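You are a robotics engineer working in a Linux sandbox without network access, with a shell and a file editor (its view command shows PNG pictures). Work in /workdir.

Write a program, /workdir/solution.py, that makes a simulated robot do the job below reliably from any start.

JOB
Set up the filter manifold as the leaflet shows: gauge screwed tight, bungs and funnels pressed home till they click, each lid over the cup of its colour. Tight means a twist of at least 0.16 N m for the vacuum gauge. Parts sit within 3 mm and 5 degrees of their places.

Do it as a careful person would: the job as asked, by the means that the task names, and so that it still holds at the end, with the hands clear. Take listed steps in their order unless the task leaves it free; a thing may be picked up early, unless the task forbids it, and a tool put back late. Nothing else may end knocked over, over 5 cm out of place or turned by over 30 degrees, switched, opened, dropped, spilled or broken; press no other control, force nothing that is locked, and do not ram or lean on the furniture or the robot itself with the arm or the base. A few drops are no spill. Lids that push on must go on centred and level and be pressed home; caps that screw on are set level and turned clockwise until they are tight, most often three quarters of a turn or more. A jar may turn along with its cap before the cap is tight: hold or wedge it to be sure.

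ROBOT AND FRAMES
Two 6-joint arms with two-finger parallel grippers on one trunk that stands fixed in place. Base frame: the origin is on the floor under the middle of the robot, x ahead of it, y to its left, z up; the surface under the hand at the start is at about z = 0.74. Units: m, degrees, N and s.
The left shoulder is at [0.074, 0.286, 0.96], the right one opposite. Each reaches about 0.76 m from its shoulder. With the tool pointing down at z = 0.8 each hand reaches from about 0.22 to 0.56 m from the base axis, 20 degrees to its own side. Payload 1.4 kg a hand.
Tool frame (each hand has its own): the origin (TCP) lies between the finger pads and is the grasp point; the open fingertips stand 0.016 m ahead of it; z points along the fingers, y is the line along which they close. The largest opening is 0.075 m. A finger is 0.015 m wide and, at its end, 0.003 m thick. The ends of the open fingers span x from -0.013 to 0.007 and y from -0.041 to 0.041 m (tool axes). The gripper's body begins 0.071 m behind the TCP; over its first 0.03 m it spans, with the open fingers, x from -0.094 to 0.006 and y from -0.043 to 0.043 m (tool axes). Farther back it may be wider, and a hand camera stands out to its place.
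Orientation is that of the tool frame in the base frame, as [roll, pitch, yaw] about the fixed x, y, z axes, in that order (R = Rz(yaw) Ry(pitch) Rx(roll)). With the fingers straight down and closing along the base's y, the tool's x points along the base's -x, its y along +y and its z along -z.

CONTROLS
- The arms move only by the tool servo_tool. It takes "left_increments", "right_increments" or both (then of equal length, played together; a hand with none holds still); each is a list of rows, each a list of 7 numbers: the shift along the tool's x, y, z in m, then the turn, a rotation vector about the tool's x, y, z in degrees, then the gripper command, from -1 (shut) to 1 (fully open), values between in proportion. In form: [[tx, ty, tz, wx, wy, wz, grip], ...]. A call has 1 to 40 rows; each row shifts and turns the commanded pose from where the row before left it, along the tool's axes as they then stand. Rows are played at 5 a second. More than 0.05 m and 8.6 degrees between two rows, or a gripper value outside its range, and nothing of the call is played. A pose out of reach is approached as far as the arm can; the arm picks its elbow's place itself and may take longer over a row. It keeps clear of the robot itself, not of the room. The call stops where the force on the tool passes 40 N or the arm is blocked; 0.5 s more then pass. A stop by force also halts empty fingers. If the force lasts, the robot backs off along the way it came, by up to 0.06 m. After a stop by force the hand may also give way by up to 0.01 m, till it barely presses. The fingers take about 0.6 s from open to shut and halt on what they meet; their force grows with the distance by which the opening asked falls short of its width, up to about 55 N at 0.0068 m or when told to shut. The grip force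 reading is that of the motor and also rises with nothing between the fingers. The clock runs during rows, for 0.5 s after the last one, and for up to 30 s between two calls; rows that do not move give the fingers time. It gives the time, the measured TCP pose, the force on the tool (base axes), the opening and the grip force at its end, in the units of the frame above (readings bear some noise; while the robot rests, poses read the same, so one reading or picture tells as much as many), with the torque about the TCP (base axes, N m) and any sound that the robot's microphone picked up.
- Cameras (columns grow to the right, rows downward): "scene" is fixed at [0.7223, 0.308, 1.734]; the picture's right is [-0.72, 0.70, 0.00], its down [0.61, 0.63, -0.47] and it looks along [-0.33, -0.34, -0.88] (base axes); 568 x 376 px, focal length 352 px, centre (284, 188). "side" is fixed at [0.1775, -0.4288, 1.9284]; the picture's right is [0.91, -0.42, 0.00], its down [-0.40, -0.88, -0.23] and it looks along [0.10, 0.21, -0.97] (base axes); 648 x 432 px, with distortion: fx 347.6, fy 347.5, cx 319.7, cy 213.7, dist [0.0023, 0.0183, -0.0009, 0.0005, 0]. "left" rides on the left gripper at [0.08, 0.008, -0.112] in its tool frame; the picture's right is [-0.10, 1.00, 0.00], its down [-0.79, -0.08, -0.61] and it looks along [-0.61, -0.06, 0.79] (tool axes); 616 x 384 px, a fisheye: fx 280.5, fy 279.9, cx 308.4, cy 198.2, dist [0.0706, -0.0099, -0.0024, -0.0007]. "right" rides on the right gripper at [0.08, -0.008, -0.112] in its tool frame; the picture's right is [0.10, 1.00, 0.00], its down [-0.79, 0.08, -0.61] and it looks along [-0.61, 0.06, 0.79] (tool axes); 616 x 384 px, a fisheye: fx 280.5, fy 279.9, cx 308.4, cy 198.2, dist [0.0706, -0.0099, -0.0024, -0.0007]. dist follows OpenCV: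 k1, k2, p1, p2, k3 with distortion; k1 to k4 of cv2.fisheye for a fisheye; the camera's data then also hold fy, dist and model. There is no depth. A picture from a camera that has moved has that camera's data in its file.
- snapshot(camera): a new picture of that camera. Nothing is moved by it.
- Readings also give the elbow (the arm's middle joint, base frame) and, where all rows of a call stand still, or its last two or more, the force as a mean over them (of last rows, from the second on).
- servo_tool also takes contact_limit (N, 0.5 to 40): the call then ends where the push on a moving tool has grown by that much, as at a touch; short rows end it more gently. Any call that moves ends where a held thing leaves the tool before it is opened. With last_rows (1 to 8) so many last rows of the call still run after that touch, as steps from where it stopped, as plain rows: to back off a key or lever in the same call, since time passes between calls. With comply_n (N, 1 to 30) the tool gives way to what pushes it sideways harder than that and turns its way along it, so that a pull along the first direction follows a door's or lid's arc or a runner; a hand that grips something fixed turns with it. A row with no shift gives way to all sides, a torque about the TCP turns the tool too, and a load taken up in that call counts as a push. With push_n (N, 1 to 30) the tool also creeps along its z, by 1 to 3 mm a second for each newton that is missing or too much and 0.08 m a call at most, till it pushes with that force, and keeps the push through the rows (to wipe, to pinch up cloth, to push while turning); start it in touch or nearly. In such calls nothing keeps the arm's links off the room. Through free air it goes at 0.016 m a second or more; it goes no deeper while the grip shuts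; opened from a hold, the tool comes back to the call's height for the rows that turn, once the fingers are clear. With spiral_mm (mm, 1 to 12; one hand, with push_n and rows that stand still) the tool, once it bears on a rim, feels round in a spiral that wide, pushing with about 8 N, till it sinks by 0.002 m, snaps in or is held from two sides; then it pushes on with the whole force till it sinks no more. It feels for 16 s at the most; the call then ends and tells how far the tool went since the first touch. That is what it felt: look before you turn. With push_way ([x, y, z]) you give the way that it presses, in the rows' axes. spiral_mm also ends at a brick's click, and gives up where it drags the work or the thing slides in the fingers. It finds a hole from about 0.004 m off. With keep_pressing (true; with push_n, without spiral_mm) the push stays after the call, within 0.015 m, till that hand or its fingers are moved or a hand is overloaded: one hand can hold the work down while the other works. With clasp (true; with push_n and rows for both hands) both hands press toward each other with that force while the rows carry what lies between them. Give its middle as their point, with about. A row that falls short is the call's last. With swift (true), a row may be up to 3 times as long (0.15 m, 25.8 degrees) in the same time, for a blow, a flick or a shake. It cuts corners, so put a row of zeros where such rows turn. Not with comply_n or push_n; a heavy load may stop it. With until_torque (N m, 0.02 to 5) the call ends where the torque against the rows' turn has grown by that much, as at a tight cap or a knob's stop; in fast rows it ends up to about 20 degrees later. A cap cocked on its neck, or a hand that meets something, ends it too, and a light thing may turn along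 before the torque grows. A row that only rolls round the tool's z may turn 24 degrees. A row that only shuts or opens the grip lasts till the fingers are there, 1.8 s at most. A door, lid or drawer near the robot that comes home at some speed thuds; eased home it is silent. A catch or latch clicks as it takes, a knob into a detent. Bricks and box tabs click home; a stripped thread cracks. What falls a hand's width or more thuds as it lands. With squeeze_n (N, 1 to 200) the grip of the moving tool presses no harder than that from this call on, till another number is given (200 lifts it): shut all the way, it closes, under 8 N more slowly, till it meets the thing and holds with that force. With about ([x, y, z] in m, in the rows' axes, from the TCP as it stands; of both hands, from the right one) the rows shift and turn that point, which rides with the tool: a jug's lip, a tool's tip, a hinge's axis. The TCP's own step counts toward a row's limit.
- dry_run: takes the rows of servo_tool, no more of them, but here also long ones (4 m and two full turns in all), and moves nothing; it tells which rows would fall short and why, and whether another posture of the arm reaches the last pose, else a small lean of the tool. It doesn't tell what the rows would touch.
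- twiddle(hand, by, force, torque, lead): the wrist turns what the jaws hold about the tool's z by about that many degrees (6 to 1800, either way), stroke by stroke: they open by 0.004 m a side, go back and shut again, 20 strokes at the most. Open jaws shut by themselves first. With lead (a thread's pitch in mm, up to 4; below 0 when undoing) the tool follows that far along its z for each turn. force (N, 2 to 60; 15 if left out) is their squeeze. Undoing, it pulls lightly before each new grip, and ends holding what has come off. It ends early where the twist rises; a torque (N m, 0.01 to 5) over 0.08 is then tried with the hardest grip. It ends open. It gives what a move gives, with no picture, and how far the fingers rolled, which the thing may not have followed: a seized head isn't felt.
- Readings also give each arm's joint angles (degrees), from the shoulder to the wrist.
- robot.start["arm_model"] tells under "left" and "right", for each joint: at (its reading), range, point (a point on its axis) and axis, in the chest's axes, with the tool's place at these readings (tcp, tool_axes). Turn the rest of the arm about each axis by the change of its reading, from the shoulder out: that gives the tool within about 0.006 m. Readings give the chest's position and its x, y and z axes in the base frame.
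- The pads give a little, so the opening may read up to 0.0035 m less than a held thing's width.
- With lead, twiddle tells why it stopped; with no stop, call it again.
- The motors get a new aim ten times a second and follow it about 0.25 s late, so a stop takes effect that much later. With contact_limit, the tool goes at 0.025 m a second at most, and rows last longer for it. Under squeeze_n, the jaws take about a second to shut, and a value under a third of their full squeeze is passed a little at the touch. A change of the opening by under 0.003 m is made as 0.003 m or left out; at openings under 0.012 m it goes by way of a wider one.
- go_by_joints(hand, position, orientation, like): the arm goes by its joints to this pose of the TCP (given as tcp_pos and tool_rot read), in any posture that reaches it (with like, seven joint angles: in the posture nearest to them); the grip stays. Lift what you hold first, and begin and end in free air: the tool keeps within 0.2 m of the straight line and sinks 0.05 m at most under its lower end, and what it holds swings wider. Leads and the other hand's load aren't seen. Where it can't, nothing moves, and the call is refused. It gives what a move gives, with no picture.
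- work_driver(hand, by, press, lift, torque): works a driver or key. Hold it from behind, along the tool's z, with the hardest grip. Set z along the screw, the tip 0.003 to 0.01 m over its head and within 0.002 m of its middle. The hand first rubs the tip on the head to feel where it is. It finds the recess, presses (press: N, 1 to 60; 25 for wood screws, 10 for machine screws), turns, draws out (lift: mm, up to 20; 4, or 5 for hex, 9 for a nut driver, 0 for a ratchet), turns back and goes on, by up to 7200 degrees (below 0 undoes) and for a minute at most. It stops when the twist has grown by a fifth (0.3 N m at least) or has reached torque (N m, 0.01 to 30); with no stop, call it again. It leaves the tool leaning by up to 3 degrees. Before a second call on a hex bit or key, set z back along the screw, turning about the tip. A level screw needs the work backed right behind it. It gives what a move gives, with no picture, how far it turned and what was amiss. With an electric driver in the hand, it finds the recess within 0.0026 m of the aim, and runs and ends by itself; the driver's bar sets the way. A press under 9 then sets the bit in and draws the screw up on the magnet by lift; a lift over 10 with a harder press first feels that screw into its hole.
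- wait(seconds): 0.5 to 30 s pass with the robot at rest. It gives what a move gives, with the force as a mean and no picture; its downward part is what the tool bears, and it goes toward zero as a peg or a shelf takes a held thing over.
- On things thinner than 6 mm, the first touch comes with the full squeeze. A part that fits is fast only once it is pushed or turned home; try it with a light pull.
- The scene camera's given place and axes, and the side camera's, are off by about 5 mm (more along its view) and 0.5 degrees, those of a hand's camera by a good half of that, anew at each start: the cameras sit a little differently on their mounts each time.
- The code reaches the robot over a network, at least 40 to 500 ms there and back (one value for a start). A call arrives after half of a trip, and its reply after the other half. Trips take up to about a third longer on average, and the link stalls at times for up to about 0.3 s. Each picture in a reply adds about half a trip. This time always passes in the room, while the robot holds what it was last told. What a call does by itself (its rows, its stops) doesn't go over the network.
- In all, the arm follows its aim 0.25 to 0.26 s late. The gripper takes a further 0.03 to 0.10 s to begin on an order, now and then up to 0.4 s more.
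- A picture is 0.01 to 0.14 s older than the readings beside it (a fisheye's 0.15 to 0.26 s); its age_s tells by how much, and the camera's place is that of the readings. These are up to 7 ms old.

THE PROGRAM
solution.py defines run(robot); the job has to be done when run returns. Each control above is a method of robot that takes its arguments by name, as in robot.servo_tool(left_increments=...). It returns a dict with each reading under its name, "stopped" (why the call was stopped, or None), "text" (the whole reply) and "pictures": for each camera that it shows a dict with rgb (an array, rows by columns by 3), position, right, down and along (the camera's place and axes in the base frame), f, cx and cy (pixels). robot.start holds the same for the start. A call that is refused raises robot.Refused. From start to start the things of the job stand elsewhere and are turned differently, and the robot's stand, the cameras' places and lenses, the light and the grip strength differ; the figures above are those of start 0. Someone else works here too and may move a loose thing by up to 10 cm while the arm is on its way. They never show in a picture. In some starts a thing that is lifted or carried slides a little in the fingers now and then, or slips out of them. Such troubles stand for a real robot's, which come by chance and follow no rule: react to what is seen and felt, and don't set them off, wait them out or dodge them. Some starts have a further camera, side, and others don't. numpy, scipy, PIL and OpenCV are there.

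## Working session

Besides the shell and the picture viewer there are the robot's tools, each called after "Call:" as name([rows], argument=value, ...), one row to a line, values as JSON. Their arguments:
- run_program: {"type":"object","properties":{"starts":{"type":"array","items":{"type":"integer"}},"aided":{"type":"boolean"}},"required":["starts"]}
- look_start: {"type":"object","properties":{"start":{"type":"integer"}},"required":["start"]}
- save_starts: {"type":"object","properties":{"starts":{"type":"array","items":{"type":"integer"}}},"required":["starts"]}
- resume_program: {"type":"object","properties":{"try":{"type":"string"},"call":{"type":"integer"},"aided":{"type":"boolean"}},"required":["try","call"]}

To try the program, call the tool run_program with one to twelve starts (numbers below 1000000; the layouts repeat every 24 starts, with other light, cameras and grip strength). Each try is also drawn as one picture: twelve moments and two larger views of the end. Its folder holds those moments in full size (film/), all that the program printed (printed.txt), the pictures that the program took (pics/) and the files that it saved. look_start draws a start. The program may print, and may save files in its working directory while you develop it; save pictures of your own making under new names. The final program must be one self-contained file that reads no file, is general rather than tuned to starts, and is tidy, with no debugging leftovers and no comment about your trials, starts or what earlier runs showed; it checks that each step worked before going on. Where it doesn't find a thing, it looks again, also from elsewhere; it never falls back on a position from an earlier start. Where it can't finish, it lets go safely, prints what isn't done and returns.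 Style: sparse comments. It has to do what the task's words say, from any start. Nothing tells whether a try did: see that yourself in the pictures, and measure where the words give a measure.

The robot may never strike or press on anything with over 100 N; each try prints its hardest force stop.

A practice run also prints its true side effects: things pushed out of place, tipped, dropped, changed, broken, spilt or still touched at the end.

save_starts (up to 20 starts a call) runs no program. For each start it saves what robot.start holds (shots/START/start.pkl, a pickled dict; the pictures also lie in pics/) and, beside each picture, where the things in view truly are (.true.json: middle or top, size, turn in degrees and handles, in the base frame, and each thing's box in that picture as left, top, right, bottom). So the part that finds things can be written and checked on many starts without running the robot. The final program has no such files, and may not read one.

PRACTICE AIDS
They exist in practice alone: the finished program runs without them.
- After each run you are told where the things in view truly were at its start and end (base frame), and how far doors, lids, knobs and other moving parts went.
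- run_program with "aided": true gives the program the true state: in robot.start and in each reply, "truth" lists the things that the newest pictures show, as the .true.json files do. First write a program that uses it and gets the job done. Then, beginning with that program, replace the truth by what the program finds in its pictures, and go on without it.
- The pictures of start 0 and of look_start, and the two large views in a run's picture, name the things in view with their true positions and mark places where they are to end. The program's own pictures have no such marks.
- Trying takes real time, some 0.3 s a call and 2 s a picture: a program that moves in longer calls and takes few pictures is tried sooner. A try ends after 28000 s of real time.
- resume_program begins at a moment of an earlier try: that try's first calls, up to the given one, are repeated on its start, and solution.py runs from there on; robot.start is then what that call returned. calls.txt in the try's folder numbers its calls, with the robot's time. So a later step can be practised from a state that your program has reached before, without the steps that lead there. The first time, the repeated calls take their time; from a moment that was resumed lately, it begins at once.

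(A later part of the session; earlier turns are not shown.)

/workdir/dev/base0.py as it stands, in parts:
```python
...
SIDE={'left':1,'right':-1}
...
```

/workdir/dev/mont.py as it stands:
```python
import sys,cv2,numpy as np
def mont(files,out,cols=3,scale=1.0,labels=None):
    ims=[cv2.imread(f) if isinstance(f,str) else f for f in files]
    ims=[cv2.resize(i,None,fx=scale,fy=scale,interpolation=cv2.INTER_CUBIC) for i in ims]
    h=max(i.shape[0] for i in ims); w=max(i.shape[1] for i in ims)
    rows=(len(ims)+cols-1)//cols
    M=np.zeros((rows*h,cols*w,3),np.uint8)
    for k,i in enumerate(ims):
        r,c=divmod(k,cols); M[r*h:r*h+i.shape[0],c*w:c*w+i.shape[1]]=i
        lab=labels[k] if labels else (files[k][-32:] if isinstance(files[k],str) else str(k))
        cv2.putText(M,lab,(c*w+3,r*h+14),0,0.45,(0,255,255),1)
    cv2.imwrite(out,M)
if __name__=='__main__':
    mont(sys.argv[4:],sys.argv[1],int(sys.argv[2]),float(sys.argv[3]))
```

Call:
run_program(starts=[0,1,6,7], aided=true)

```text
start 0: the program ran to its end; ended at 308 s after 301 calls; force stops 0; side effects: none; picture: runs/004_start0/film.png
truly, at the start (base frame, m): vacuum manifold middle [0.49, -0.291, 0.78], turned -90.0 degrees; filter support middle [0.44, -0.663, 0.768], turned 84.0 degrees; porous disc middle [0.669, -0.508, 0.745], turned -21.0 degrees; red funnel lid middle [0.27, -0.094, 0.754], turned 87.0 degrees; filter support middle [0.3, -0.707, 0.768], turned 155.0 degrees; porous disc middle [0.622, -0.39, 0.745], turned -45.0 degrees; green funnel lid middle [0.487, 0.159, 0.754], turned -76.0 degrees; filter support middle [0.596, -0.589, 0.768], turned 72.0 degrees; porous disc middle [0.399, -0.651, 0.745], turned 163.0 degrees; blue funnel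 lid middle [0.334, 0.107, 0.754], turned 166.0 degrees; rubber bung middle [0.564, -0.012, 0.754], turned -9.0 degrees; filter funnel middle [0.617, -0.285, 0.768], turned 69.0 degrees; rubber bung middle [0.286, 0.2, 0.754], turned -140.0 degrees; filter funnel middle [0.73, 0.115, 0.768], turned -15.0 degrees; rubber bung middle [0.368, -0.242, 0.754], turned -176.0 degrees; filter funnel middle [0.607, -0.169, 0.768], turned -127.0 degrees
truly, at the end (base frame, m): vacuum manifold middle [0.49, -0.291, 0.78], turned -90.0 degrees; filter support middle [0.44, -0.663, 0.768], turned 84.0 degrees; porous disc middle [0.669, -0.508, 0.745], turned -21.0 degrees; red funnel lid middle [0.27, -0.094, 0.754], turned 87.0 degrees; filter support middle [0.3, -0.707, 0.768], turned 155.0 degrees; porous disc middle [0.622, -0.39, 0.745], turned -45.0 degrees; green funnel lid middle [0.487, 0.159, 0.754], turned -76.0 degrees; filter support middle [0.596, -0.589, 0.768], turned 72.0 degrees; porous disc middle [0.399, -0.651, 0.745], turned 163.0 degrees; blue funnel lid middle [0.334, 0.107, 0.754], turned 166.0 degrees; rubber bung middle [0.564, -0.012, 0.754], turned -9.0 degrees; filter funnel middle [0.617, -0.285, 0.768], turned 69.0 degrees; rubber bung middle [0.286, 0.2, 0.754], turned -140.0 degrees; filter funnel middle [0.73, 0.115, 0.768], turned -15.0 degrees; rubber bung middle [0.368, -0.242, 0.754], turned -176.0 degrees; filter funnel middle [0.607, -0.169, 0.768], turned -127.0 degrees
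tool real 1.87 t 254.5 [] None
245 snapshot real 1.09 t None ['right'] None
246 servo_tool real 2.09 t 256.8 [] None
247 snapshot real 1.15 t None ['right'] None
248 servo_tool real 2.42 t 259.5 [] None
249 snapshot real 1.33 t None ['right'] None
250 servo_tool real 2.36 t 262.3 [] None
251 snapshot real 1.08 t None ['right'] None
252 servo_tool real 1.59 t 264.2 [] None
253 snapshot real 1.13 t None ['right'] None
254 servo_tool real 1.78 t 266.2 [] None
255 snapshot real 1.09 t None ['right'] None
256 servo_tool real 2.18 t 268.7 [] None
257 snapshot real 1.10 t None ['right'] None
258 servo_tool real 2.32 t 271.2 [] None
259 snapshot real 1.04 t None ['right'] None
260 servo_tool real 1.87 t 273.2 [] None
261 snapshot real 1.33 t None ['right'] None
262 servo_tool real 1.57 t 275.3 [] None
263 snapshot real 1.02 t None ['right'] None
264 servo_tool real 1.67 t 277.5 [] None
265 snapshot real 1.27 t None ['right'] None
266 servo_tool real 2.04 t 280.0 [] None
267 snapshot real 1.07 t None ['right'] None
268 servo_tool real 1.59 t 282.1 [] None
269 snapshot real 0.99 t None ['right'] None
270 wait real 1.29 t 283.9 [] None
271 snapshot real 1.01 t None ['right'] None
272 servo_tool real 1.23 t 285.5 [] None
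273 snapshot real 1.09 t None ['right'] None
274 servo_tool real 1.36 t 287.2 [] None
275 snapshot real 1.07 t None ['right'] None
276 servo_tool real 1.40 t 288.9 [] None
277 snapshot real 1.34 t None ['right'] None
278 servo_tool real 1.57 t 290.5 [] None
279 snapshot real 1.01 t None ['right'] None
280 servo_tool real 1.32 t 292.2 [] None
281 snapshot real 1.01 t None ['right'] None
282 servo_tool real 1.36 t 293.8 [] None
283 snapshot real 0.97 t None ['right'] None
284 servo_tool real 2.40 t 297.1 [] None
285 servo_tool real 0.62 t 297.9 [] None
286 snapshot real 1.05 t None ['right'] None
287 servo_tool real 0.78 t 299.2 [] None
288 snapshot real 0.93 t None ['right'] None
289 servo_tool real 1.17 t 300.6 [] None
290 snapshot real 0.88 t None ['right'] None
291 servo_tool real 0.87 t 301.9 [] None
292 snapshot real 0.89 t None ['right'] None
293 servo_tool real 0.82 t 303.1 [] None
294 snapshot real 0.86 t None ['right'] None
295 servo_tool real 1.00 t 304.6 [] None
296 snapshot real 0.90 t None ['right'] None
297 servo_tool real 1.37 t 306.8 [] None
298 snapshot real 0.50 t None ['scene'] None
299 snapshot real 1.06 t None ['right'] None
300 snapshot real 1.13 t None ['left'] None
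301 snapshot real 0.89 t None ['side'] None
end 1798936379.4152

start 1: the program crashed; ended at 1 s after 1 calls; force stops 0; side effects: none; picture: runs/004_start1/film.png
truly, at the start (base frame, m): vacuum manifold middle [0.49, -0.191, 0.78], turned -90.0 degrees; filter support middle [0.324, -0.236, 0.768], turned -166.0 degrees; porous disc middle [0.374, -0.373, 0.745], turned 171.0 degrees; red funnel lid middle [0.276, -0.14, 0.754], turned -156.0 degrees; filter support middle [0.458, -0.655, 0.768], turned -56.0 degrees; porous disc middle [0.661, -0.641, 0.745], turned 174.0 degrees; green funnel lid middle [0.603, -0.061, 0.754], turned 147.0 degrees; filter support middle [0.315, -0.537, 0.768], turned -75.0 degrees; porous disc middle [0.608, -0.296, 0.745], turned 96.0 degrees; blue funnel lid middle [0.66, 0.237, 0.754], turned -94.0 degrees; rubber bung middle [0.278, -0.022, 0.754], turned -76.0 degrees; filter funnel middle [0.62, 0.082, 0.768], turned 26.0 degrees; rubber bung middle [0.438, 0.173, 0.754], turned -119.0 degrees; filter funnel middle [0.367, -0.126, 0.768], turned -94.0 degrees; rubber bung middle [0.34, 0.07, 0.754], turned -100.0 degrees; filter funnel middle [0.434, 0.086, 0.768], turned -113.0 degrees
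truly, at the end (base frame, m): vacuum manifold middle [0.49, -0.191, 0.78], turned -90.0 degrees; filter support middle [0.324, -0.236, 0.768], turned -166.0 degrees; porous disc middle [0.374, -0.373, 0.745], turned 171.0 degrees; red funnel lid middle [0.276, -0.14, 0.754], turned -156.0 degrees; filter support middle [0.458, -0.655, 0.768], turned -56.0 degrees; porous disc middle [0.661, -0.641, 0.745], turned 174.0 degrees; green funnel lid middle [0.603, -0.061, 0.754], turned 147.0 degrees; filter support middle [0.315, -0.537, 0.768], turned -75.0 degrees; porous disc middle [0.608, -0.296, 0.745], turned 96.0 degrees; blue funnel lid middle [0.66, 0.237, 0.754], turned -94.0 degrees; rubber bung middle [0.278, -0.022, 0.754], turned -76.0 degrees; filter funnel middle [0.62, 0.082, 0.768], turned 26.0 degrees; rubber bung middle [0.438, 0.173, 0.754], turned -119.0 degrees; filter funnel middle [0.367, -0.126, 0.768], turned -94.0 degrees; rubber bung middle [0.34, 0.07, 0.754], turned -100.0 degrees; filter funnel middle [0.434, 0.086, 0.768], turned -113.0 degrees
begin 1798935976.3710287
cpu 0.51234168
Traceback (most recent call last):
  File "solution.py", line 90, in run
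    for a in A.values(): a.sync(a.p+[0,0,.01],tool(0,0)); a.park()
                         ~~~~~~^^^^^^^^^^^^^^^^^^^^^^^^^
  File "solution.py", line 78, in sync
    r=s.rb.go_by_joints(hand=s.h,position=list(map(float,p)),orientation=rpy(R)); s.p,s.R=np.array(p),R; s.last=r; return r
  File "solution.py", line 40, in f
    t=time.time();r=getattr(s.r,n)(**k);s.log.append((n,k,r))
                    ~~~~~~~~~~~~~~^^^^^
Refused: it found no way there; nothing moved

start 6: the program ran to its end; ended at 285 s after 301 calls; force stops 0; side effects: none; picture: runs/004_start6/film.png
truly, at the start (base frame, m): vacuum manifold middle [0.49, -0.141, 0.78], turned -90.0 degrees; filter support middle [0.293, -0.39, 0.768], turned -119.0 degrees; porous disc middle [0.336, -0.305, 0.745], turned -139.0 degrees; red funnel lid middle [0.324, -0.07, 0.754], turned -177.0 degrees; filter support middle [0.68, -0.487, 0.768], turned -68.0 degrees; porous disc middle [0.616, -0.202, 0.745], turned 153.0 degrees; green funnel lid middle [0.417, 0.188, 0.754], turned -76.0 degrees; filter support middle [0.593, -0.652, 0.768], turned -99.0 degrees; porous disc middle [0.399, -0.512, 0.745], turned -66.0 degrees; blue funnel lid middle [0.547, 0.319, 0.754], turned 35.0 degrees; rubber bung middle [0.642, 0.362, 0.754], turned 108.0 degrees; filter funnel middle [0.605, -0.117, 0.768], turned 26.0 degrees; rubber bung middle [0.351, 0.07, 0.754], turned -121.0 degrees; filter funnel middle [0.315, 0.178, 0.768], turned 71.0 degrees; rubber bung middle [0.413, 0.297, 0.754], turned -19.0 degrees; filter funnel middle [0.671, 0.174, 0.768], turned 126.0 degrees
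truly, at the end (base frame, m): vacuum manifold middle [0.49, -0.141, 0.78], turned -90.0 degrees; filter support middle [0.293, -0.39, 0.768], turned -119.0 degrees; porous disc middle [0.336, -0.305, 0.745], turned -139.0 degrees; red funnel lid middle [0.324, -0.07, 0.754], turned -177.0 degrees; filter support middle [0.68, -0.487, 0.768], turned -68.0 degrees; porous disc middle [0.616, -0.202, 0.745], turned 153.0 degrees; green funnel lid middle [0.417, 0.188, 0.754], turned -76.0 degrees; filter support middle [0.593, -0.652, 0.768], turned -99.0 degrees; porous disc middle [0.399, -0.512, 0.745], turned -66.0 degrees; blue funnel lid middle [0.547, 0.319, 0.754], turned 35.0 degrees; rubber bung middle [0.642, 0.362, 0.754], turned 108.0 degrees; filter funnel middle [0.605, -0.117, 0.768], turned 26.0 degrees; rubber bung middle [0.351, 0.07, 0.754], turned -121.0 degrees; filter funnel middle [0.315, 0.178, 0.768], turned 71.0 degrees; rubber bung middle [0.413, 0.297, 0.754], turned -19.0 degrees; filter funnel middle [0.671, 0.174, 0.768], turned 126.0 degrees
l real 1.84 t 236.1 [] None
245 snapshot real 0.87 t None ['right'] None
246 servo_tool real 1.78 t 238.2 [] None
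247 snapshot real 1.04 t None ['right'] None
248 servo_tool real 2.11 t 240.8 [] None
249 snapshot real 1.31 t None ['right'] None
250 servo_tool real 2.50 t 243.6 [] None
251 snapshot real 0.98 t None ['right'] None
252 servo_tool real 1.60 t 245.3 [] None
253 snapshot real 1.00 t None ['right'] None
254 servo_tool real 1.76 t 247.2 [] None
255 snapshot real 1.00 t None ['right'] None
256 servo_tool real 1.93 t 249.5 [] None
257 snapshot real 1.01 t None ['right'] None
258 servo_tool real 2.00 t 251.8 [] None
259 snapshot real 1.25 t None ['right'] None
260 servo_tool real 1.68 t 253.7 [] None
261 snapshot real 1.51 t None ['right'] None
262 servo_tool real 1.72 t 255.7 [] None
263 snapshot real 1.08 t None ['right'] None
264 servo_tool real 1.67 t 257.8 [] None
265 snapshot real 0.98 t None ['right'] None
266 servo_tool real 2.18 t 260.1 [] None
267 snapshot real 1.07 t None ['right'] None
268 servo_tool real 1.60 t 262.0 [] None
269 snapshot real 1.04 t None ['right'] None
270 wait real 1.40 t 263.7 [] None
271 snapshot real 1.01 t None ['right'] None
272 servo_tool real 1.34 t 265.2 [] None
273 snapshot real 1.13 t None ['right'] None
274 servo_tool real 1.18 t 266.7 [] None
275 snapshot real 0.92 t None ['right'] None
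276 servo_tool real 1.17 t 268.2 [] None
277 snapshot real 1.14 t None ['right'] None
278 servo_tool real 1.24 t 269.8 [] None
279 snapshot real 0.98 t None ['right'] None
280 servo_tool real 1.31 t 271.3 [] None
281 snapshot real 0.94 t None ['right'] None
282 servo_tool real 1.23 t 272.8 [] None
283 snapshot real 0.95 t None ['right'] None
284 servo_tool real 2.34 t 275.9 [] None
285 servo_tool real 0.61 t 276.6 [] None
286 snapshot real 0.96 t None ['right'] None
287 servo_tool real 0.86 t 277.7 [] None
288 snapshot real 1.12 t None ['right'] None
289 servo_tool real 0.88 t 278.9 [] None
290 snapshot real 0.87 t None ['right'] None
291 servo_tool real 0.95 t 279.9 [] None
292 snapshot real 0.99 t None ['right'] None
293 servo_tool real 0.96 t 281.1 [] None
294 snapshot real 0.97 t None ['right'] None
295 servo_tool real 1.09 t 282.4 [] None
296 snapshot real 1.03 t None ['right'] None
297 servo_tool real 1.65 t 284.5 [] None
298 snapshot real 0.50 t None ['scene'] None
299 snapshot real 1.12 t None ['right'] None
300 snapshot real 2.18 t None ['left'] None
301 snapshot real 0.81 t None ['side'] None
end 1798936363.4039352

start 7: the program ran to its end; ended at 293 s after 301 calls; force stops 0; side effects: none; picture: runs/004_start7/film.png
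truly, at the start (base frame, m): vacuum manifold middle [0.49, -0.191, 0.78], turned -90.0 degrees; filter support middle [0.319, -0.321, 0.768], turned 87.0 degrees; porous disc middle [0.598, -0.289, 0.745], turned -73.0 degrees; red funnel lid middle [0.298, -0.027, 0.754], turned 57.0 degrees; filter support middle [0.349, -0.474, 0.768], turned -128.0 degrees; porous disc middle [0.42, -0.577, 0.745], turned 65.0 degrees; green funnel lid middle [0.414, 0.053, 0.754], turned 43.0 degrees; filter support middle [0.554, -0.634, 0.768], turned 3.0 degrees; porous disc middle [0.404, -0.661, 0.745], turned 79.0 degrees; blue funnel lid middle [0.329, 0.231, 0.754], turned 124.0 degrees; rubber bung middle [0.413, 0.159, 0.754], turned 54.0 degrees; filter funnel middle [0.628, -0.179, 0.768], turned -3.0 degrees; rubber bung middle [0.286, -0.173, 0.754], turned 177.0 degrees; filter funnel middle [0.627, 0.178, 0.768], turned -136.0 degrees; rubber bung middle [0.485, 0.189, 0.754], turned -13.0 degrees; filter funnel middle [0.308, 0.079, 0.768], turned 178.0 degrees
truly, at the end (base frame, m): vacuum manifold middle [0.49, -0.191, 0.78], turned -90.0 degrees; filter support middle [0.319, -0.321, 0.768], turned 87.0 degrees; porous disc middle [0.598, -0.289, 0.745], turned -73.0 degrees; red funnel lid middle [0.298, -0.027, 0.754], turned 57.0 degrees; filter support middle [0.349, -0.474, 0.768], turned -128.0 degrees; porous disc middle [0.42, -0.577, 0.745], turned 65.0 degrees; green funnel lid middle [0.414, 0.053, 0.754], turned 43.0 degrees; filter support middle [0.554, -0.634, 0.768], turned 3.0 degrees; porous disc middle [0.404, -0.661, 0.745], turned 79.0 degrees; blue funnel lid middle [0.329, 0.231, 0.754], turned 124.0 degrees; rubber bung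 middle [0.413, 0.159, 0.754], turned 54.0 degrees; filter funnel middle [0.628, -0.179, 0.768], turned -3.0 degrees; rubber bung middle [0.286, -0.173, 0.754], turned 177.0 degrees; filter funnel middle [0.627, 0.178, 0.768], turned -136.0 degrees; rubber bung middle [0.485, 0.189, 0.754], turned -13.0 degrees; filter funnel middle [0.308, 0.079, 0.768], turned 178.0 degrees
l real 1.92 t 242.2 [] None
245 snapshot real 0.96 t None ['right'] None
246 servo_tool real 1.99 t 244.4 [] None
247 snapshot real 1.00 t None ['right'] None
248 servo_tool real 2.22 t 246.9 [] None
249 snapshot real 1.06 t None ['right'] None
250 servo_tool real 2.33 t 249.7 [] None
251 snapshot real 1.31 t None ['right'] None
252 servo_tool real 1.63 t 251.4 [] None
253 snapshot real 0.99 t None ['right'] None
254 servo_tool real 1.94 t 253.4 [] None
255 snapshot real 1.03 t None ['right'] None
256 servo_tool real 1.96 t 255.9 [] None
257 snapshot real 1.03 t None ['right'] None
258 servo_tool real 2.22 t 258.3 [] None
259 snapshot real 0.95 t None ['right'] None
260 servo_tool real 1.97 t 260.4 [] None
261 snapshot real 0.95 t None ['right'] None
262 servo_tool real 1.83 t 262.4 [] None
263 snapshot real 0.97 t None ['right'] None
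264 servo_tool real 2.03 t 264.4 [] None
265 snapshot real 1.12 t None ['right'] None
266 servo_tool real 2.13 t 266.8 [] None
267 snapshot real 0.90 t None ['right'] None
268 servo_tool real 1.64 t 269.0 [] None
269 snapshot real 0.94 t None ['right'] None
270 wait real 1.34 t 270.7 [] None
271 snapshot real 0.97 t None ['right'] None
272 servo_tool real 1.45 t 272.3 [] None
273 snapshot real 0.93 t None ['right'] None
274 servo_tool real 1.32 t 273.8 [] None
275 snapshot real 0.83 t None ['right'] None
276 servo_tool real 1.29 t 275.4 [] None
277 snapshot real 1.06 t None ['right'] None
278 servo_tool real 1.25 t 277.0 [] None
279 snapshot real 1.04 t None ['right'] None
280 servo_tool real 1.22 t 278.5 [] None
281 snapshot real 1.22 t None ['right'] None
282 servo_tool real 1.36 t 280.1 [] None
283 snapshot real 1.15 t None ['right'] None
284 servo_tool real 2.71 t 283.2 [] None
285 servo_tool real 0.63 t 284.1 [] None
286 snapshot real 0.88 t None ['right'] None
287 servo_tool real 0.80 t 285.2 [] None
288 snapshot real 0.96 t None ['right'] None
289 servo_tool real 0.89 t 286.4 [] None
290 snapshot real 0.83 t None ['right'] None
291 servo_tool real 0.85 t 287.5 [] None
292 snapshot real 0.79 t None ['right'] None
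293 servo_tool real 0.81 t 288.7 [] None
294 snapshot real 0.99 t None ['right'] None
295 servo_tool real 1.22 t 290.2 [] None
296 snapshot real 0.89 t None ['right'] None
297 servo_tool real 1.89 t 292.5 [] None
298 snapshot real 0.50 t None ['scene'] None
299 snapshot real 1.01 t None ['right'] None
300 snapshot real 2.26 t None ['left'] None
301 snapshot real 0.73 t None ['side'] None
end 1798936373.8294992
```

```bash
cd /workdir; grep -E "begin|end|cpu" runs/*/printed.txt; python3 -c "
import time,numpy as np
t=time.process_time(); a=np.random.rand(500,500); [np.sin(a) for i in range(100)]; print('cpu',time.process_time()-t)"
```

```text
runs/004_start0/printed.txt:begin 1798935978.2591026
runs/004_start0/printed.txt:cpu 0.28656085400000003
runs/004_start0/printed.txt:end 1798936379.4152
runs/004_start1/printed.txt:begin 1798935976.3710287
runs/004_start1/printed.txt:cpu 0.51234168
runs/004_start1/printed.txt:    t=time.time();r=getattr(s.r,n)(**k);s.log.append((n,k,r))
runs/004_start6/printed.txt:begin 1798935977.3975701
runs/004_start6/printed.txt:cpu 0.527860405
runs/004_start6/printed.txt:end 1798936363.4039352
runs/004_start7/printed.txt:begin 1798935977.7000713
runs/004_start7/printed.txt:cpu 0.46670361399999993
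runs/004_start7/printed.txt:end 1798936373.8294992
cpu 0.352144365
```

```bash
cd /workdir && cat > dev/vis0.py <<'E'
import numpy as np, cv2, pickle, sys
sys.path.insert(0,'/workdir/dev')
from base0 import *
from mont import mont
np.set_printoptions(precision=4,suppress=True,linewidth=200)
class Cam:
    def __init__(s,d):
        s.d=d; s.t=np.array(d['position'],float)
        u,_,v=np.linalg.svd(np.array([d['right'],d['down'],d['along']]).T); s.R=u@v
        s.f=np.array([d['f'],d.get('fy',d['f'])]); s.c=np.array([d['cx'],d['cy']]); s.k=d.get('dist'); s.model=d.get('model')
    def proj(s,P): return s.pix((np.asarray(P)-s.t)@s.R)
    def pix(s,X):
        if s.model=='fisheye':
            r=np.hypot(X[...,0],X[...,1])+1e-12; th=np.arctan2(r,X[...,2]); t2=np.minimum(th*th,2.4); k=s.k
            xy=X[...,:2]*(th*(1+t2*(k[0]+t2*(k[1]+t2*(k[2]+t2*k[3]))))/r)[...,None]
        else:
            xy=X[...,:2]/X[...,2:]
            if s.k is not None:
                k=s.k;x,y=xy[...,0],xy[...,1];r2=x*x+y*y;g=1+r2*(k[0]+r2*(k[1]+r2*k[4]))
                xy=np.stack([x*g+2*k[2]*x*y+k[3]*(r2+2*x*x),y*g+k[2]*(r2+2*y*y)+2*k[3]*x*y],-1)
        return xy*s.f+s.c
def load(run):
    L=pickle.load(open(f'/workdir/runs/{run}/log.pkl','rb')); out=[]; last=L[0][2]; prev=last
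    for i,(n,k,r) in enumerate(L):
        if n=='snapshot':
            c=k['camera']; out.append(dict(i=i,cam=c,pic=r['pictures'][c],read=last,prev=prev))
        elif 'time' in r: prev=last;last=r
    return L,out
def lookat(cam,rgb,P,half,n=400,up=(0,0,1)):
    z=np.array(P)-cam.t; z/=np.linalg.norm(z); x=np.cross(z,up); x/=np.linalg.norm(x); y=np.cross(z,x)
    g=np.linspace(-half,half,n); G=np.array(P)+g[None,:,None]*x+g[:,None,None]*y
    return cv2.remap(rgb,cam.proj(G).astype(np.float32),None,cv2.INTER_CUBIC)
E
cat > dev/t1.py <<'E'
from vis0 import *
ims=[]
for run in ('004_start0','004_start6','004_start7'):
    L,S=load(run); T=L[0][2]['truth']
    for s in [S[5],S[30],S[92],S[100],S[130],S[-8]][:]:
        c=Cam(s['pic']); im=s['pic']['rgb'][...,::-1].copy()
        for t in T:
            u=c.proj(t['centre']); cv2.drawMarker(im,tuple(np.round(u).astype(int).tolist()),(255,0,255),0,8)
        ims.append(im)
mont(ims[:15],'/workdir/view/m1.png',3)
E
python3 dev/t1.py
```

```text
(no output)
```

View /workdir/view/m1.png

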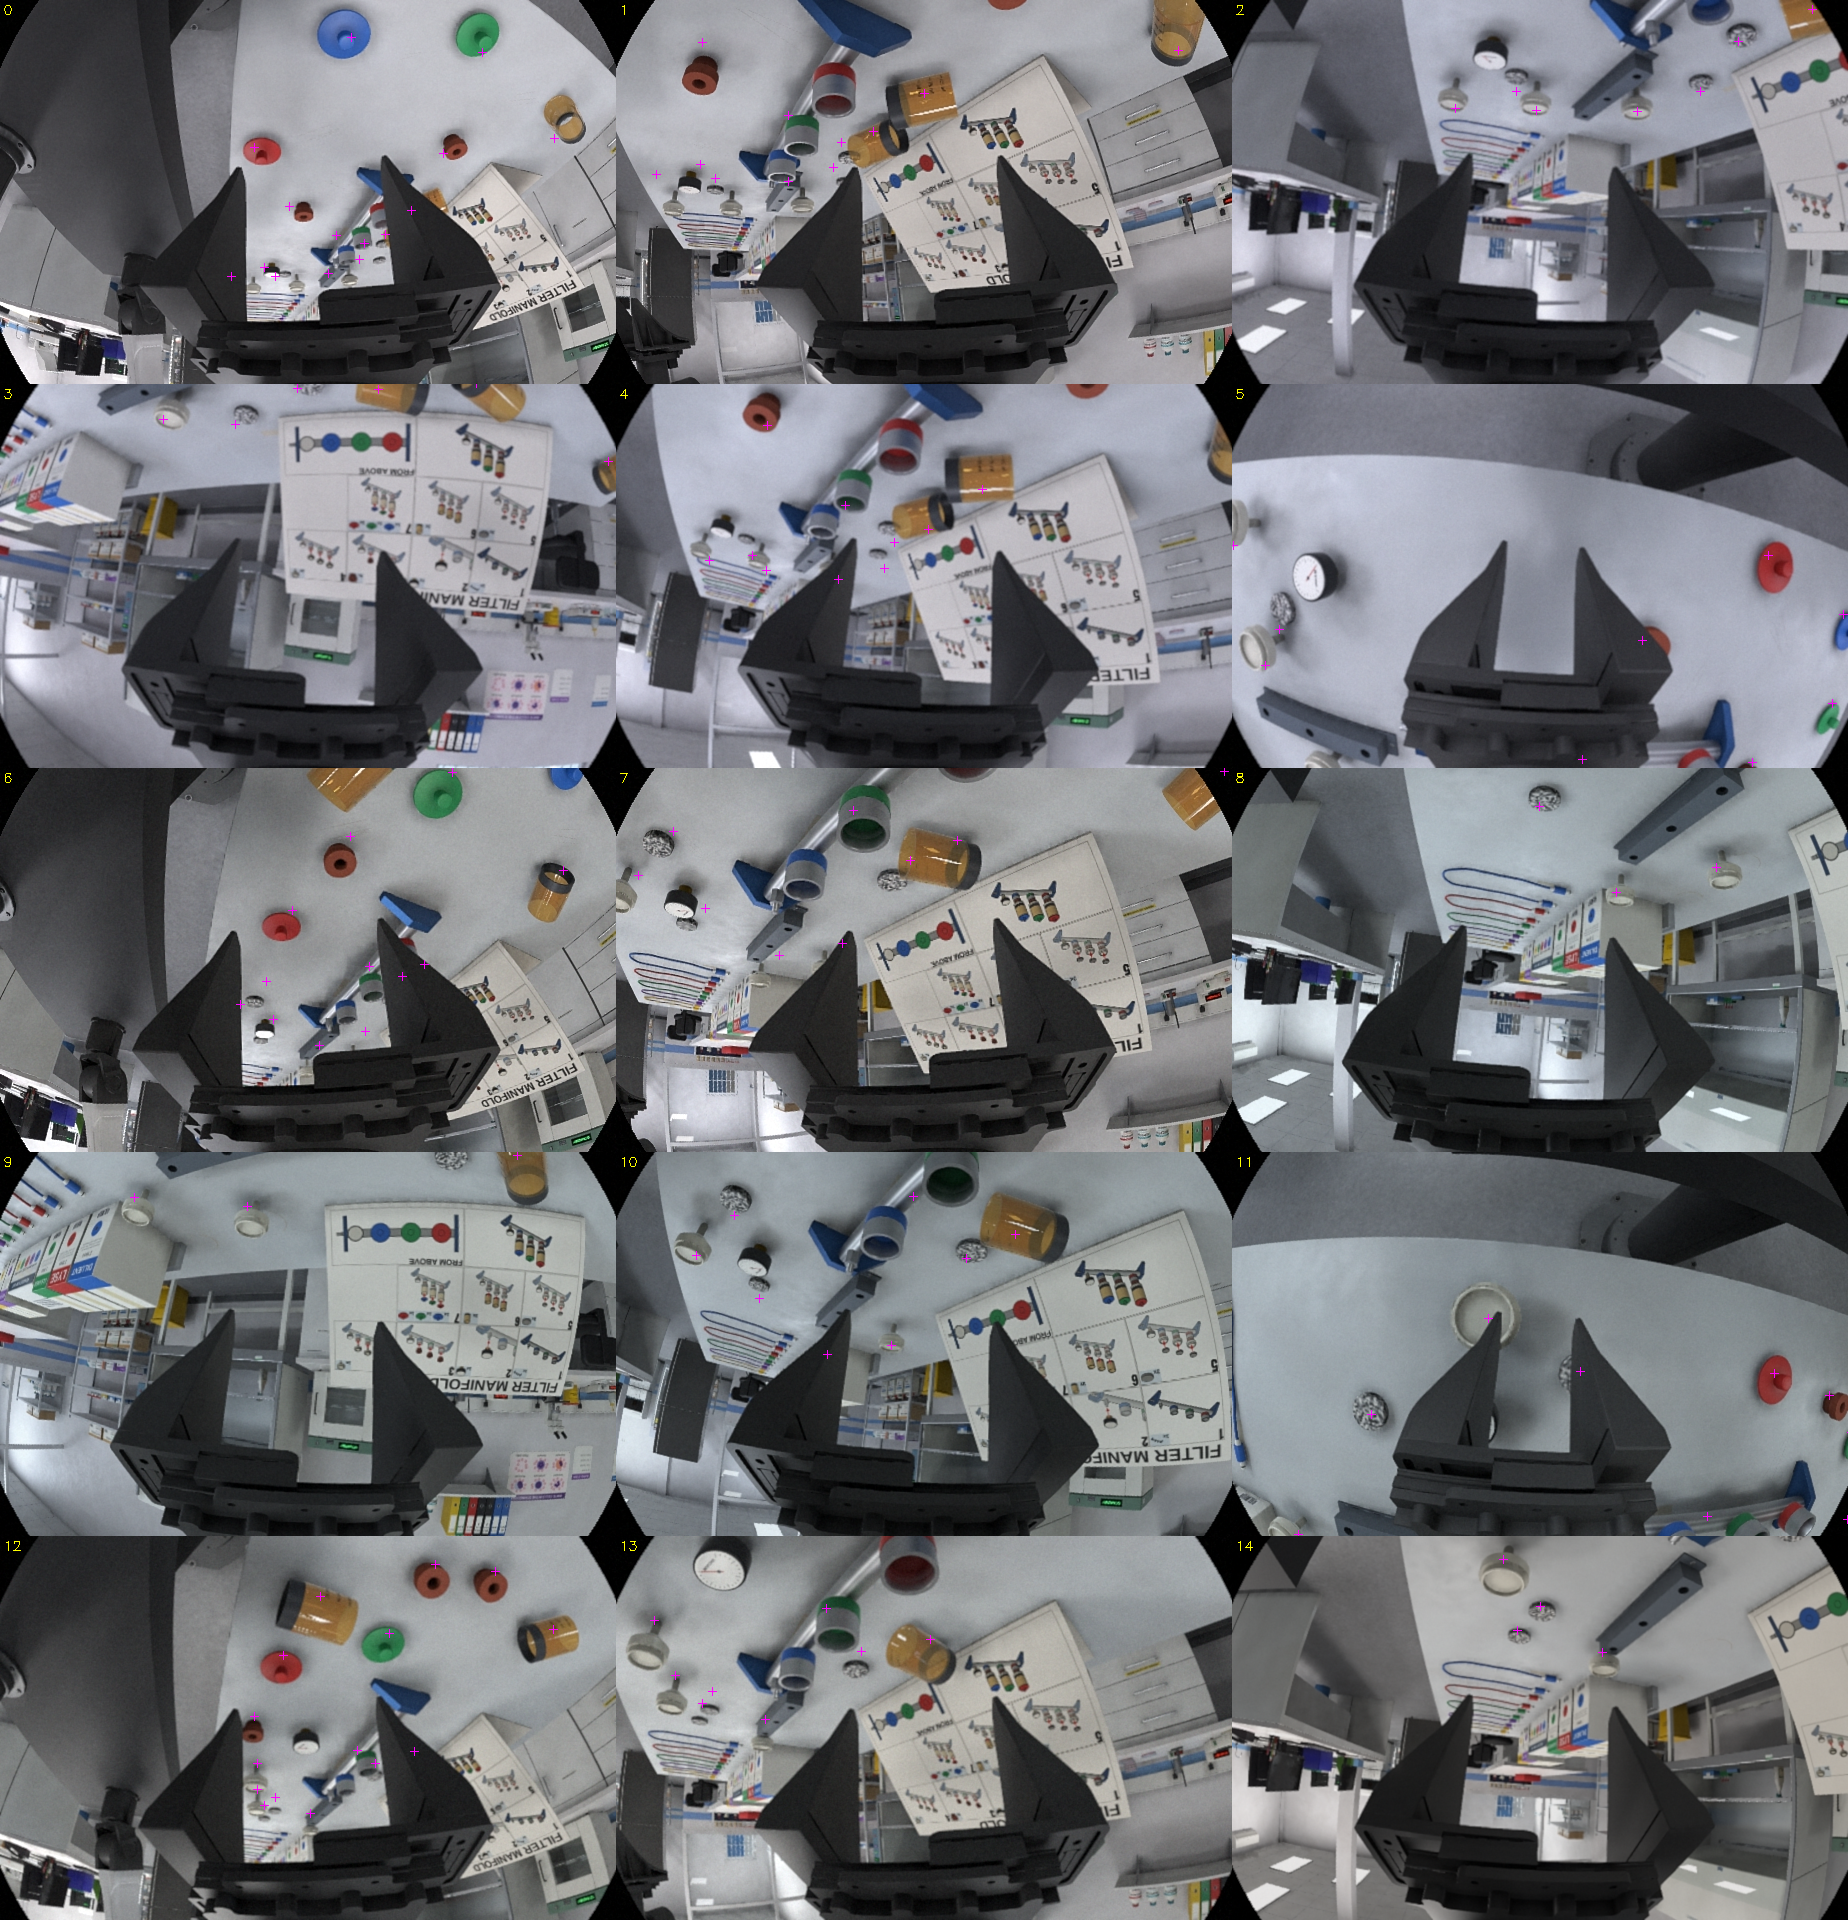

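```bash
cd /workdir && cat >> dev/vis0.py <<'E'
def rays(c,uv):
    xy=(np.asarray(uv,float)-c.c)/c.f
    if c.model=='fisheye':
        rd=np.hypot(xy[...,0],xy[...,1])+1e-12; th=np.linspace(0,1.5,600); t2=th*th;k=c.k
        th=np.interp(rd,th*(1+t2*(k[0]+t2*(k[1]+t2*(k[2]+t2*k[3])))),th)
        return np.concatenate([xy*(np.sin(th)/rd)[...,None],np.cos(th)[...,None]],-1)
    if c.k is not None: xy=cv2.undistortPoints(xy.reshape(-1,1,2),np.eye(3),np.array(c.k)).reshape(xy.shape)
    v=np.concatenate([xy,np.ones_like(xy[...,:1])],-1); return v/np.linalg.norm(v,axis=-1,keepdims=True)
def skew(v):
    o=np.zeros(v.shape+(3,)); o[...,0,1]=-v[...,2];o[...,0,2]=v[...,1];o[...,1,0]=v[...,2];o[...,1,2]=-v[...,0];o[...,2,0]=-v[...,1];o[...,2,1]=v[...,0];return o
E
cat > dev/ba0.py <<'E'
from vis0 import *
import scipy.sparse as sp, time
from scipy.sparse.csgraph import connected_components
run=sys.argv[1]
L,S=load(run); S=[s for s in S if s['cam'] in SIDE]
masks={}
for h in SIDE:
    st=np.array([cv2.cvtColor(s['pic']['rgb'],cv2.COLOR_RGB2GRAY) for s in S if s['cam']==h and s['read'][h+'_finger_gap']>.07])
    m=(np.percentile(st,80,axis=0)>75).astype(np.uint8); masks[h]=cv2.erode(m,np.ones((11,11)))
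sift=cv2.SIFT_create(600,contrastThreshold=.03,enable_precise_upscale=True)
t=time.time()
for s in S:
    s['c']=Cam(s['pic']); m=masks[s['cam']].copy()
    if s['read'][s['cam']+'_finger_gap']<.07: m[145:,200:420]=0
    k,d=sift.detectAndCompute(cv2.cvtColor(s['pic']['rgb'],cv2.COLOR_RGB2GRAY),m)
    s['uv']=np.array([p.pt for p in k]); s['d']=np.sqrt(d/d.sum(1,keepdims=True)); s['v']=rays(s['c'],s['uv']); s['w']=s['v']@s['c'].R.T
print('sift',time.time()-t,len(S),np.mean([len(s['uv']) for s in S]))
off=np.cumsum([0]+[len(s['uv']) for s in S]); img=np.repeat(np.arange(len(S)),np.diff(off)); V=np.concatenate([s['v'] for s in S])
M=[]
for i,a in enumerate(S):
    for j in range(i):
        b=S[j]; D=a['d']@b['d'].T; k=D.argmax(1); best=D[np.arange(len(k)),k]; ok=D.argmax(0)[k]==np.arange(len(k)); D[np.arange(len(k)),k]=0
        ok&=((1-best)<.5*(1-D.max(1)))&(best>.93)
        if ok.sum()>=8: M.append(np.stack([off[i]+np.nonzero(ok)[0],off[j]+k[ok]],1))
M=np.concatenate(M); print('match',time.time()-t,len(M))
Rc=np.array([s['c'].R for s in S]); tc=np.array([s['c'].t for s in S]); Rc0,tc0=Rc.copy(),tc.copy()
def pairerr():
    W=np.einsum('nij,nj->ni',Rc[img],V); a,b=W[M[:,0]],W[M[:,1]]; base=tc[img[M[:,0]]]-tc[img[M[:,1]]]
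    c1,c2=np.cross(b,a),np.cross(b,base); rho=np.clip(-(c1*c2).sum(1)/((c2*c2).sum(1)+1e-12),0,10)
    p=a+rho[:,None]*base; p/=np.linalg.norm(p,axis=1,keepdims=True); return np.linalg.norm(p-b,axis=1),rho
def solve(anc,ob,pt,rho,scales):
    global Rc,tc
    n=len(S); A=tc[img[anc]].copy(); D=np.einsum('nij,nj->ni',Rc[img[anc]],V[anc]); m=len(anc); ci=img[ob]
    for sc in scales:
        base=A[pt]-tc[ci]; p=D[pt]+rho[pt,None]*base; l=np.linalg.norm(p,axis=1,keepdims=True); p/=l
        w=np.einsum('nij,nj->ni',Rc[ci],V[ob]); e=p-w; Pj=(np.eye(3)-p[:,:,None]*p[:,None])/l[...,None]
        wt=1/np.sqrt(sc**2+(e*e).sum(1))
        Jc=np.concatenate([skew(w),-Pj*rho[pt,None,None]],2)*wt[:,None,None]
        b1=np.cross(D,[.3,.5,.81]);b1/=np.linalg.norm(b1,axis=1,keepdims=True);b2=np.cross(D,b1)
        Jp=Pj@np.stack([b1[pt],b2[pt],base],2)*wt[:,None,None]; r=(e*wt[:,None]).ravel()
        JC=sp.bsr_matrix((Jc,ci,np.arange(len(ob)+1)),shape=(3*len(ob),6*n)); JP=sp.bsr_matrix((Jp,pt,np.arange(len(ob)+1)),shape=(3*len(ob),3*m))
        H=np.zeros((m,3,3)); np.add.at(H,pt,Jp.transpose(0,2,1)@Jp); H+=np.diag([1,1,.5])
        Hi=sp.bsr_matrix((np.linalg.inv(H),np.arange(m),np.arange(m+1)))
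        Wm=JC.T@JP; pr=np.tile([1/.06]*3+[1/.012]*3,n)**2; x=np.concatenate([Rot.from_matrix(Rc@Rc0.transpose(0,2,1)).as_rotvec(),tc-tc0],1).ravel()
        WH=Wm@Hi
        dx=-np.linalg.solve((JC.T@JC-WH@Wm.T).toarray()+np.diag(pr),JC.T@r-WH@(JP.T@r)+pr*x)
        dp=-(Hi@(JP.T@r+Wm.T@dx)).reshape(-1,3); dx=dx.reshape(-1,6)
        Rc=Rot.from_rotvec(dx[:,:3]).as_matrix()@Rc; tc=tc+dx[:,3:]; D+=dp[:,:1]*b1+dp[:,1:2]*b2; D/=np.linalg.norm(D,axis=1,keepdims=True); rho=np.clip(rho+dp[:,2],0,12)
    en=np.linalg.norm(e,axis=1)*280; print(len(ob),m,'med px',np.median(en),(en<1).mean())
    return np.bincount(ci[en<1],minlength=n)
e,rho=pairerr(); k=np.nonzero(e<.2)[0]
pid=img[M[k,0]]*1000+img[M[k,1]]; cnt=np.bincount(pid)[pid]; k=k[np.random.rand(len(k))<8/cnt]
solve(M[k,0],M[k].T.ravel(),np.tile(np.arange(len(k)),2),rho[k],[.05,.03,.02,.01,.01,.005,.005,.003,.003,.002])
for th in (.008,.004):
    e,rho=pairerr(); k=e<th
    nc,lab=connected_components(sp.coo_matrix((np.ones(k.sum()),M[k].T),shape=(len(V),)*2),directed=False)
    sz=np.bincount(lab); ob=np.nonzero(sz[lab]>=3)[0]; u,first,pt=np.unique(lab[ob],return_index=True,return_inverse=True)
    bl=np.linalg.norm(tc[img[M[k,0]]]-tc[img[M[k,1]]],axis=1)**2+1e-9
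    r0=(np.bincount(lab[M[k,0]],rho[k]*bl,nc)/(np.bincount(lab[M[k,0]],bl,nc)+1e-12))[u]
    cnt=solve(ob[first],ob,pt,r0,[.01,.005,.003,.002,.002,.0015,.0015,.0015])
print(cnt)
pickle.dump(dict(R=Rc,t=tc,cnt=cnt,masks=masks),open(f'/workdir/dev/ba_{run}.pkl','wb'))
E
export OMP_NUM_THREADS=1 OPENBLAS_NUM_THREADS=1; time (python3 dev/ba0.py 004_start0 & python3 dev/ba0.py 004_start6; wait; python3 dev/ba0.py 004_start7)
```

```text
sift 10.137575149536133 146 446.2808219178082
match 19.2861750125885 234146
98134 49067 med px 0.09517985234116652 0.906760144292498
37117 3893 med px 0.2141435748812918 0.797963197456691
36209 3886 med px 0.19272693163406657 0.8549531884338148
[ 64 151 139 230  29 150 205  94 154  79  49 244  85 120 202 188 175 213 208 194 207 215 149 187 194 221  58 225  20 204 237  39 167 220  37 218 363 350 352 379 380 360 362 379 139  55  49 145 189
  39 136 232 165 196 125  45  52 186 401 411 400 400 425 412 412 399  60  66  63  58  59  51 223 269 113 182 105 217 154 182  92 224 212 119 113  59 322 352 336 344 349 347 357 352 111 140 107 166
 181 237 322 262 231  83 154 106 181  86 394 396 401 397 393 426 407 399 130 230 219 167 249 144 120 116 270  98 151 114 108 150 398 424 422 431 430 433 429 434 145  93  86  90  91 151 152  13]
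sift 11.759436845779419 146 448.0
match 21.4784574508667 236189
100972 50486 med px 0.10785860285071847 0.8990611258566731
38559 4016 med px 0.23879246314036745 0.7880391088980523
37544 3984 med px 0.2125714860679194 0.8469795440017047
[ 48 135 111 212  23 156 217 113 140  54  67 280 136 152 233 237 207 232 208 187 229 207 133 176 195 201  60 204  42 173 239  26 157 254  24 225 362 353 358 359 344 349 370 374 137  11  48 170 163
  13 120 229 190 218 125  36  79 196 399 380 372 403 381 380 400 375  90  81  89 104 110 102 128 228  81 200 181 255 160 133  86 222 240 142  62  19 408 420 425 401 400 404 396 413 107 147  71 226
 137 258 319 324 138  95  95 144 132 103 424 426 430 432 435 444 432 441 187 285 243 128 219 199 107 141 294 136 173  97 135 123 429 413 417 399 402 393 427 422 120 128 120 125 122 110 173   5]
sift 7.375380516052246 146 471.86986301369865
match 19.34590244293213 265244
103336 51668 med px 0.10054432084138959 0.9082120461407448
41634 4007 med px 0.22521063144354003 0.7844550127299803
40615 4016 med px 0.1988750247534093 0.8430382863474086
[ 86 159 144 231  37 158 229 146 173  88  75 317 144 147 272 252 267 295 283 282 277 280 202 214 235 242  69 265  60 231 244  41 202 270  39 275 416 423 430 429 423 432 418 418 153   8  94 163 197
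  38 166 246 198 213 182  39  86 215 402 412 418 422 424 424 411 431  99  97  99 108 101  79 199 260  76 228 152 268 135 164  65 239 245 137  47  37 352 385 362 361 376 374 357 394 109 132  83 214
 169 259 325 316 196 105 149  86 172  72 451 434 441 448 448 439 453 448 181 281 233 147 234 201  93 119 302 127 144  85 131 125 416 427 408 412 407 410 423 422 145 158 149 155 155 146 180  17]
real	0m53.937s
user	1m19.700s
sys	0m1.760s
```

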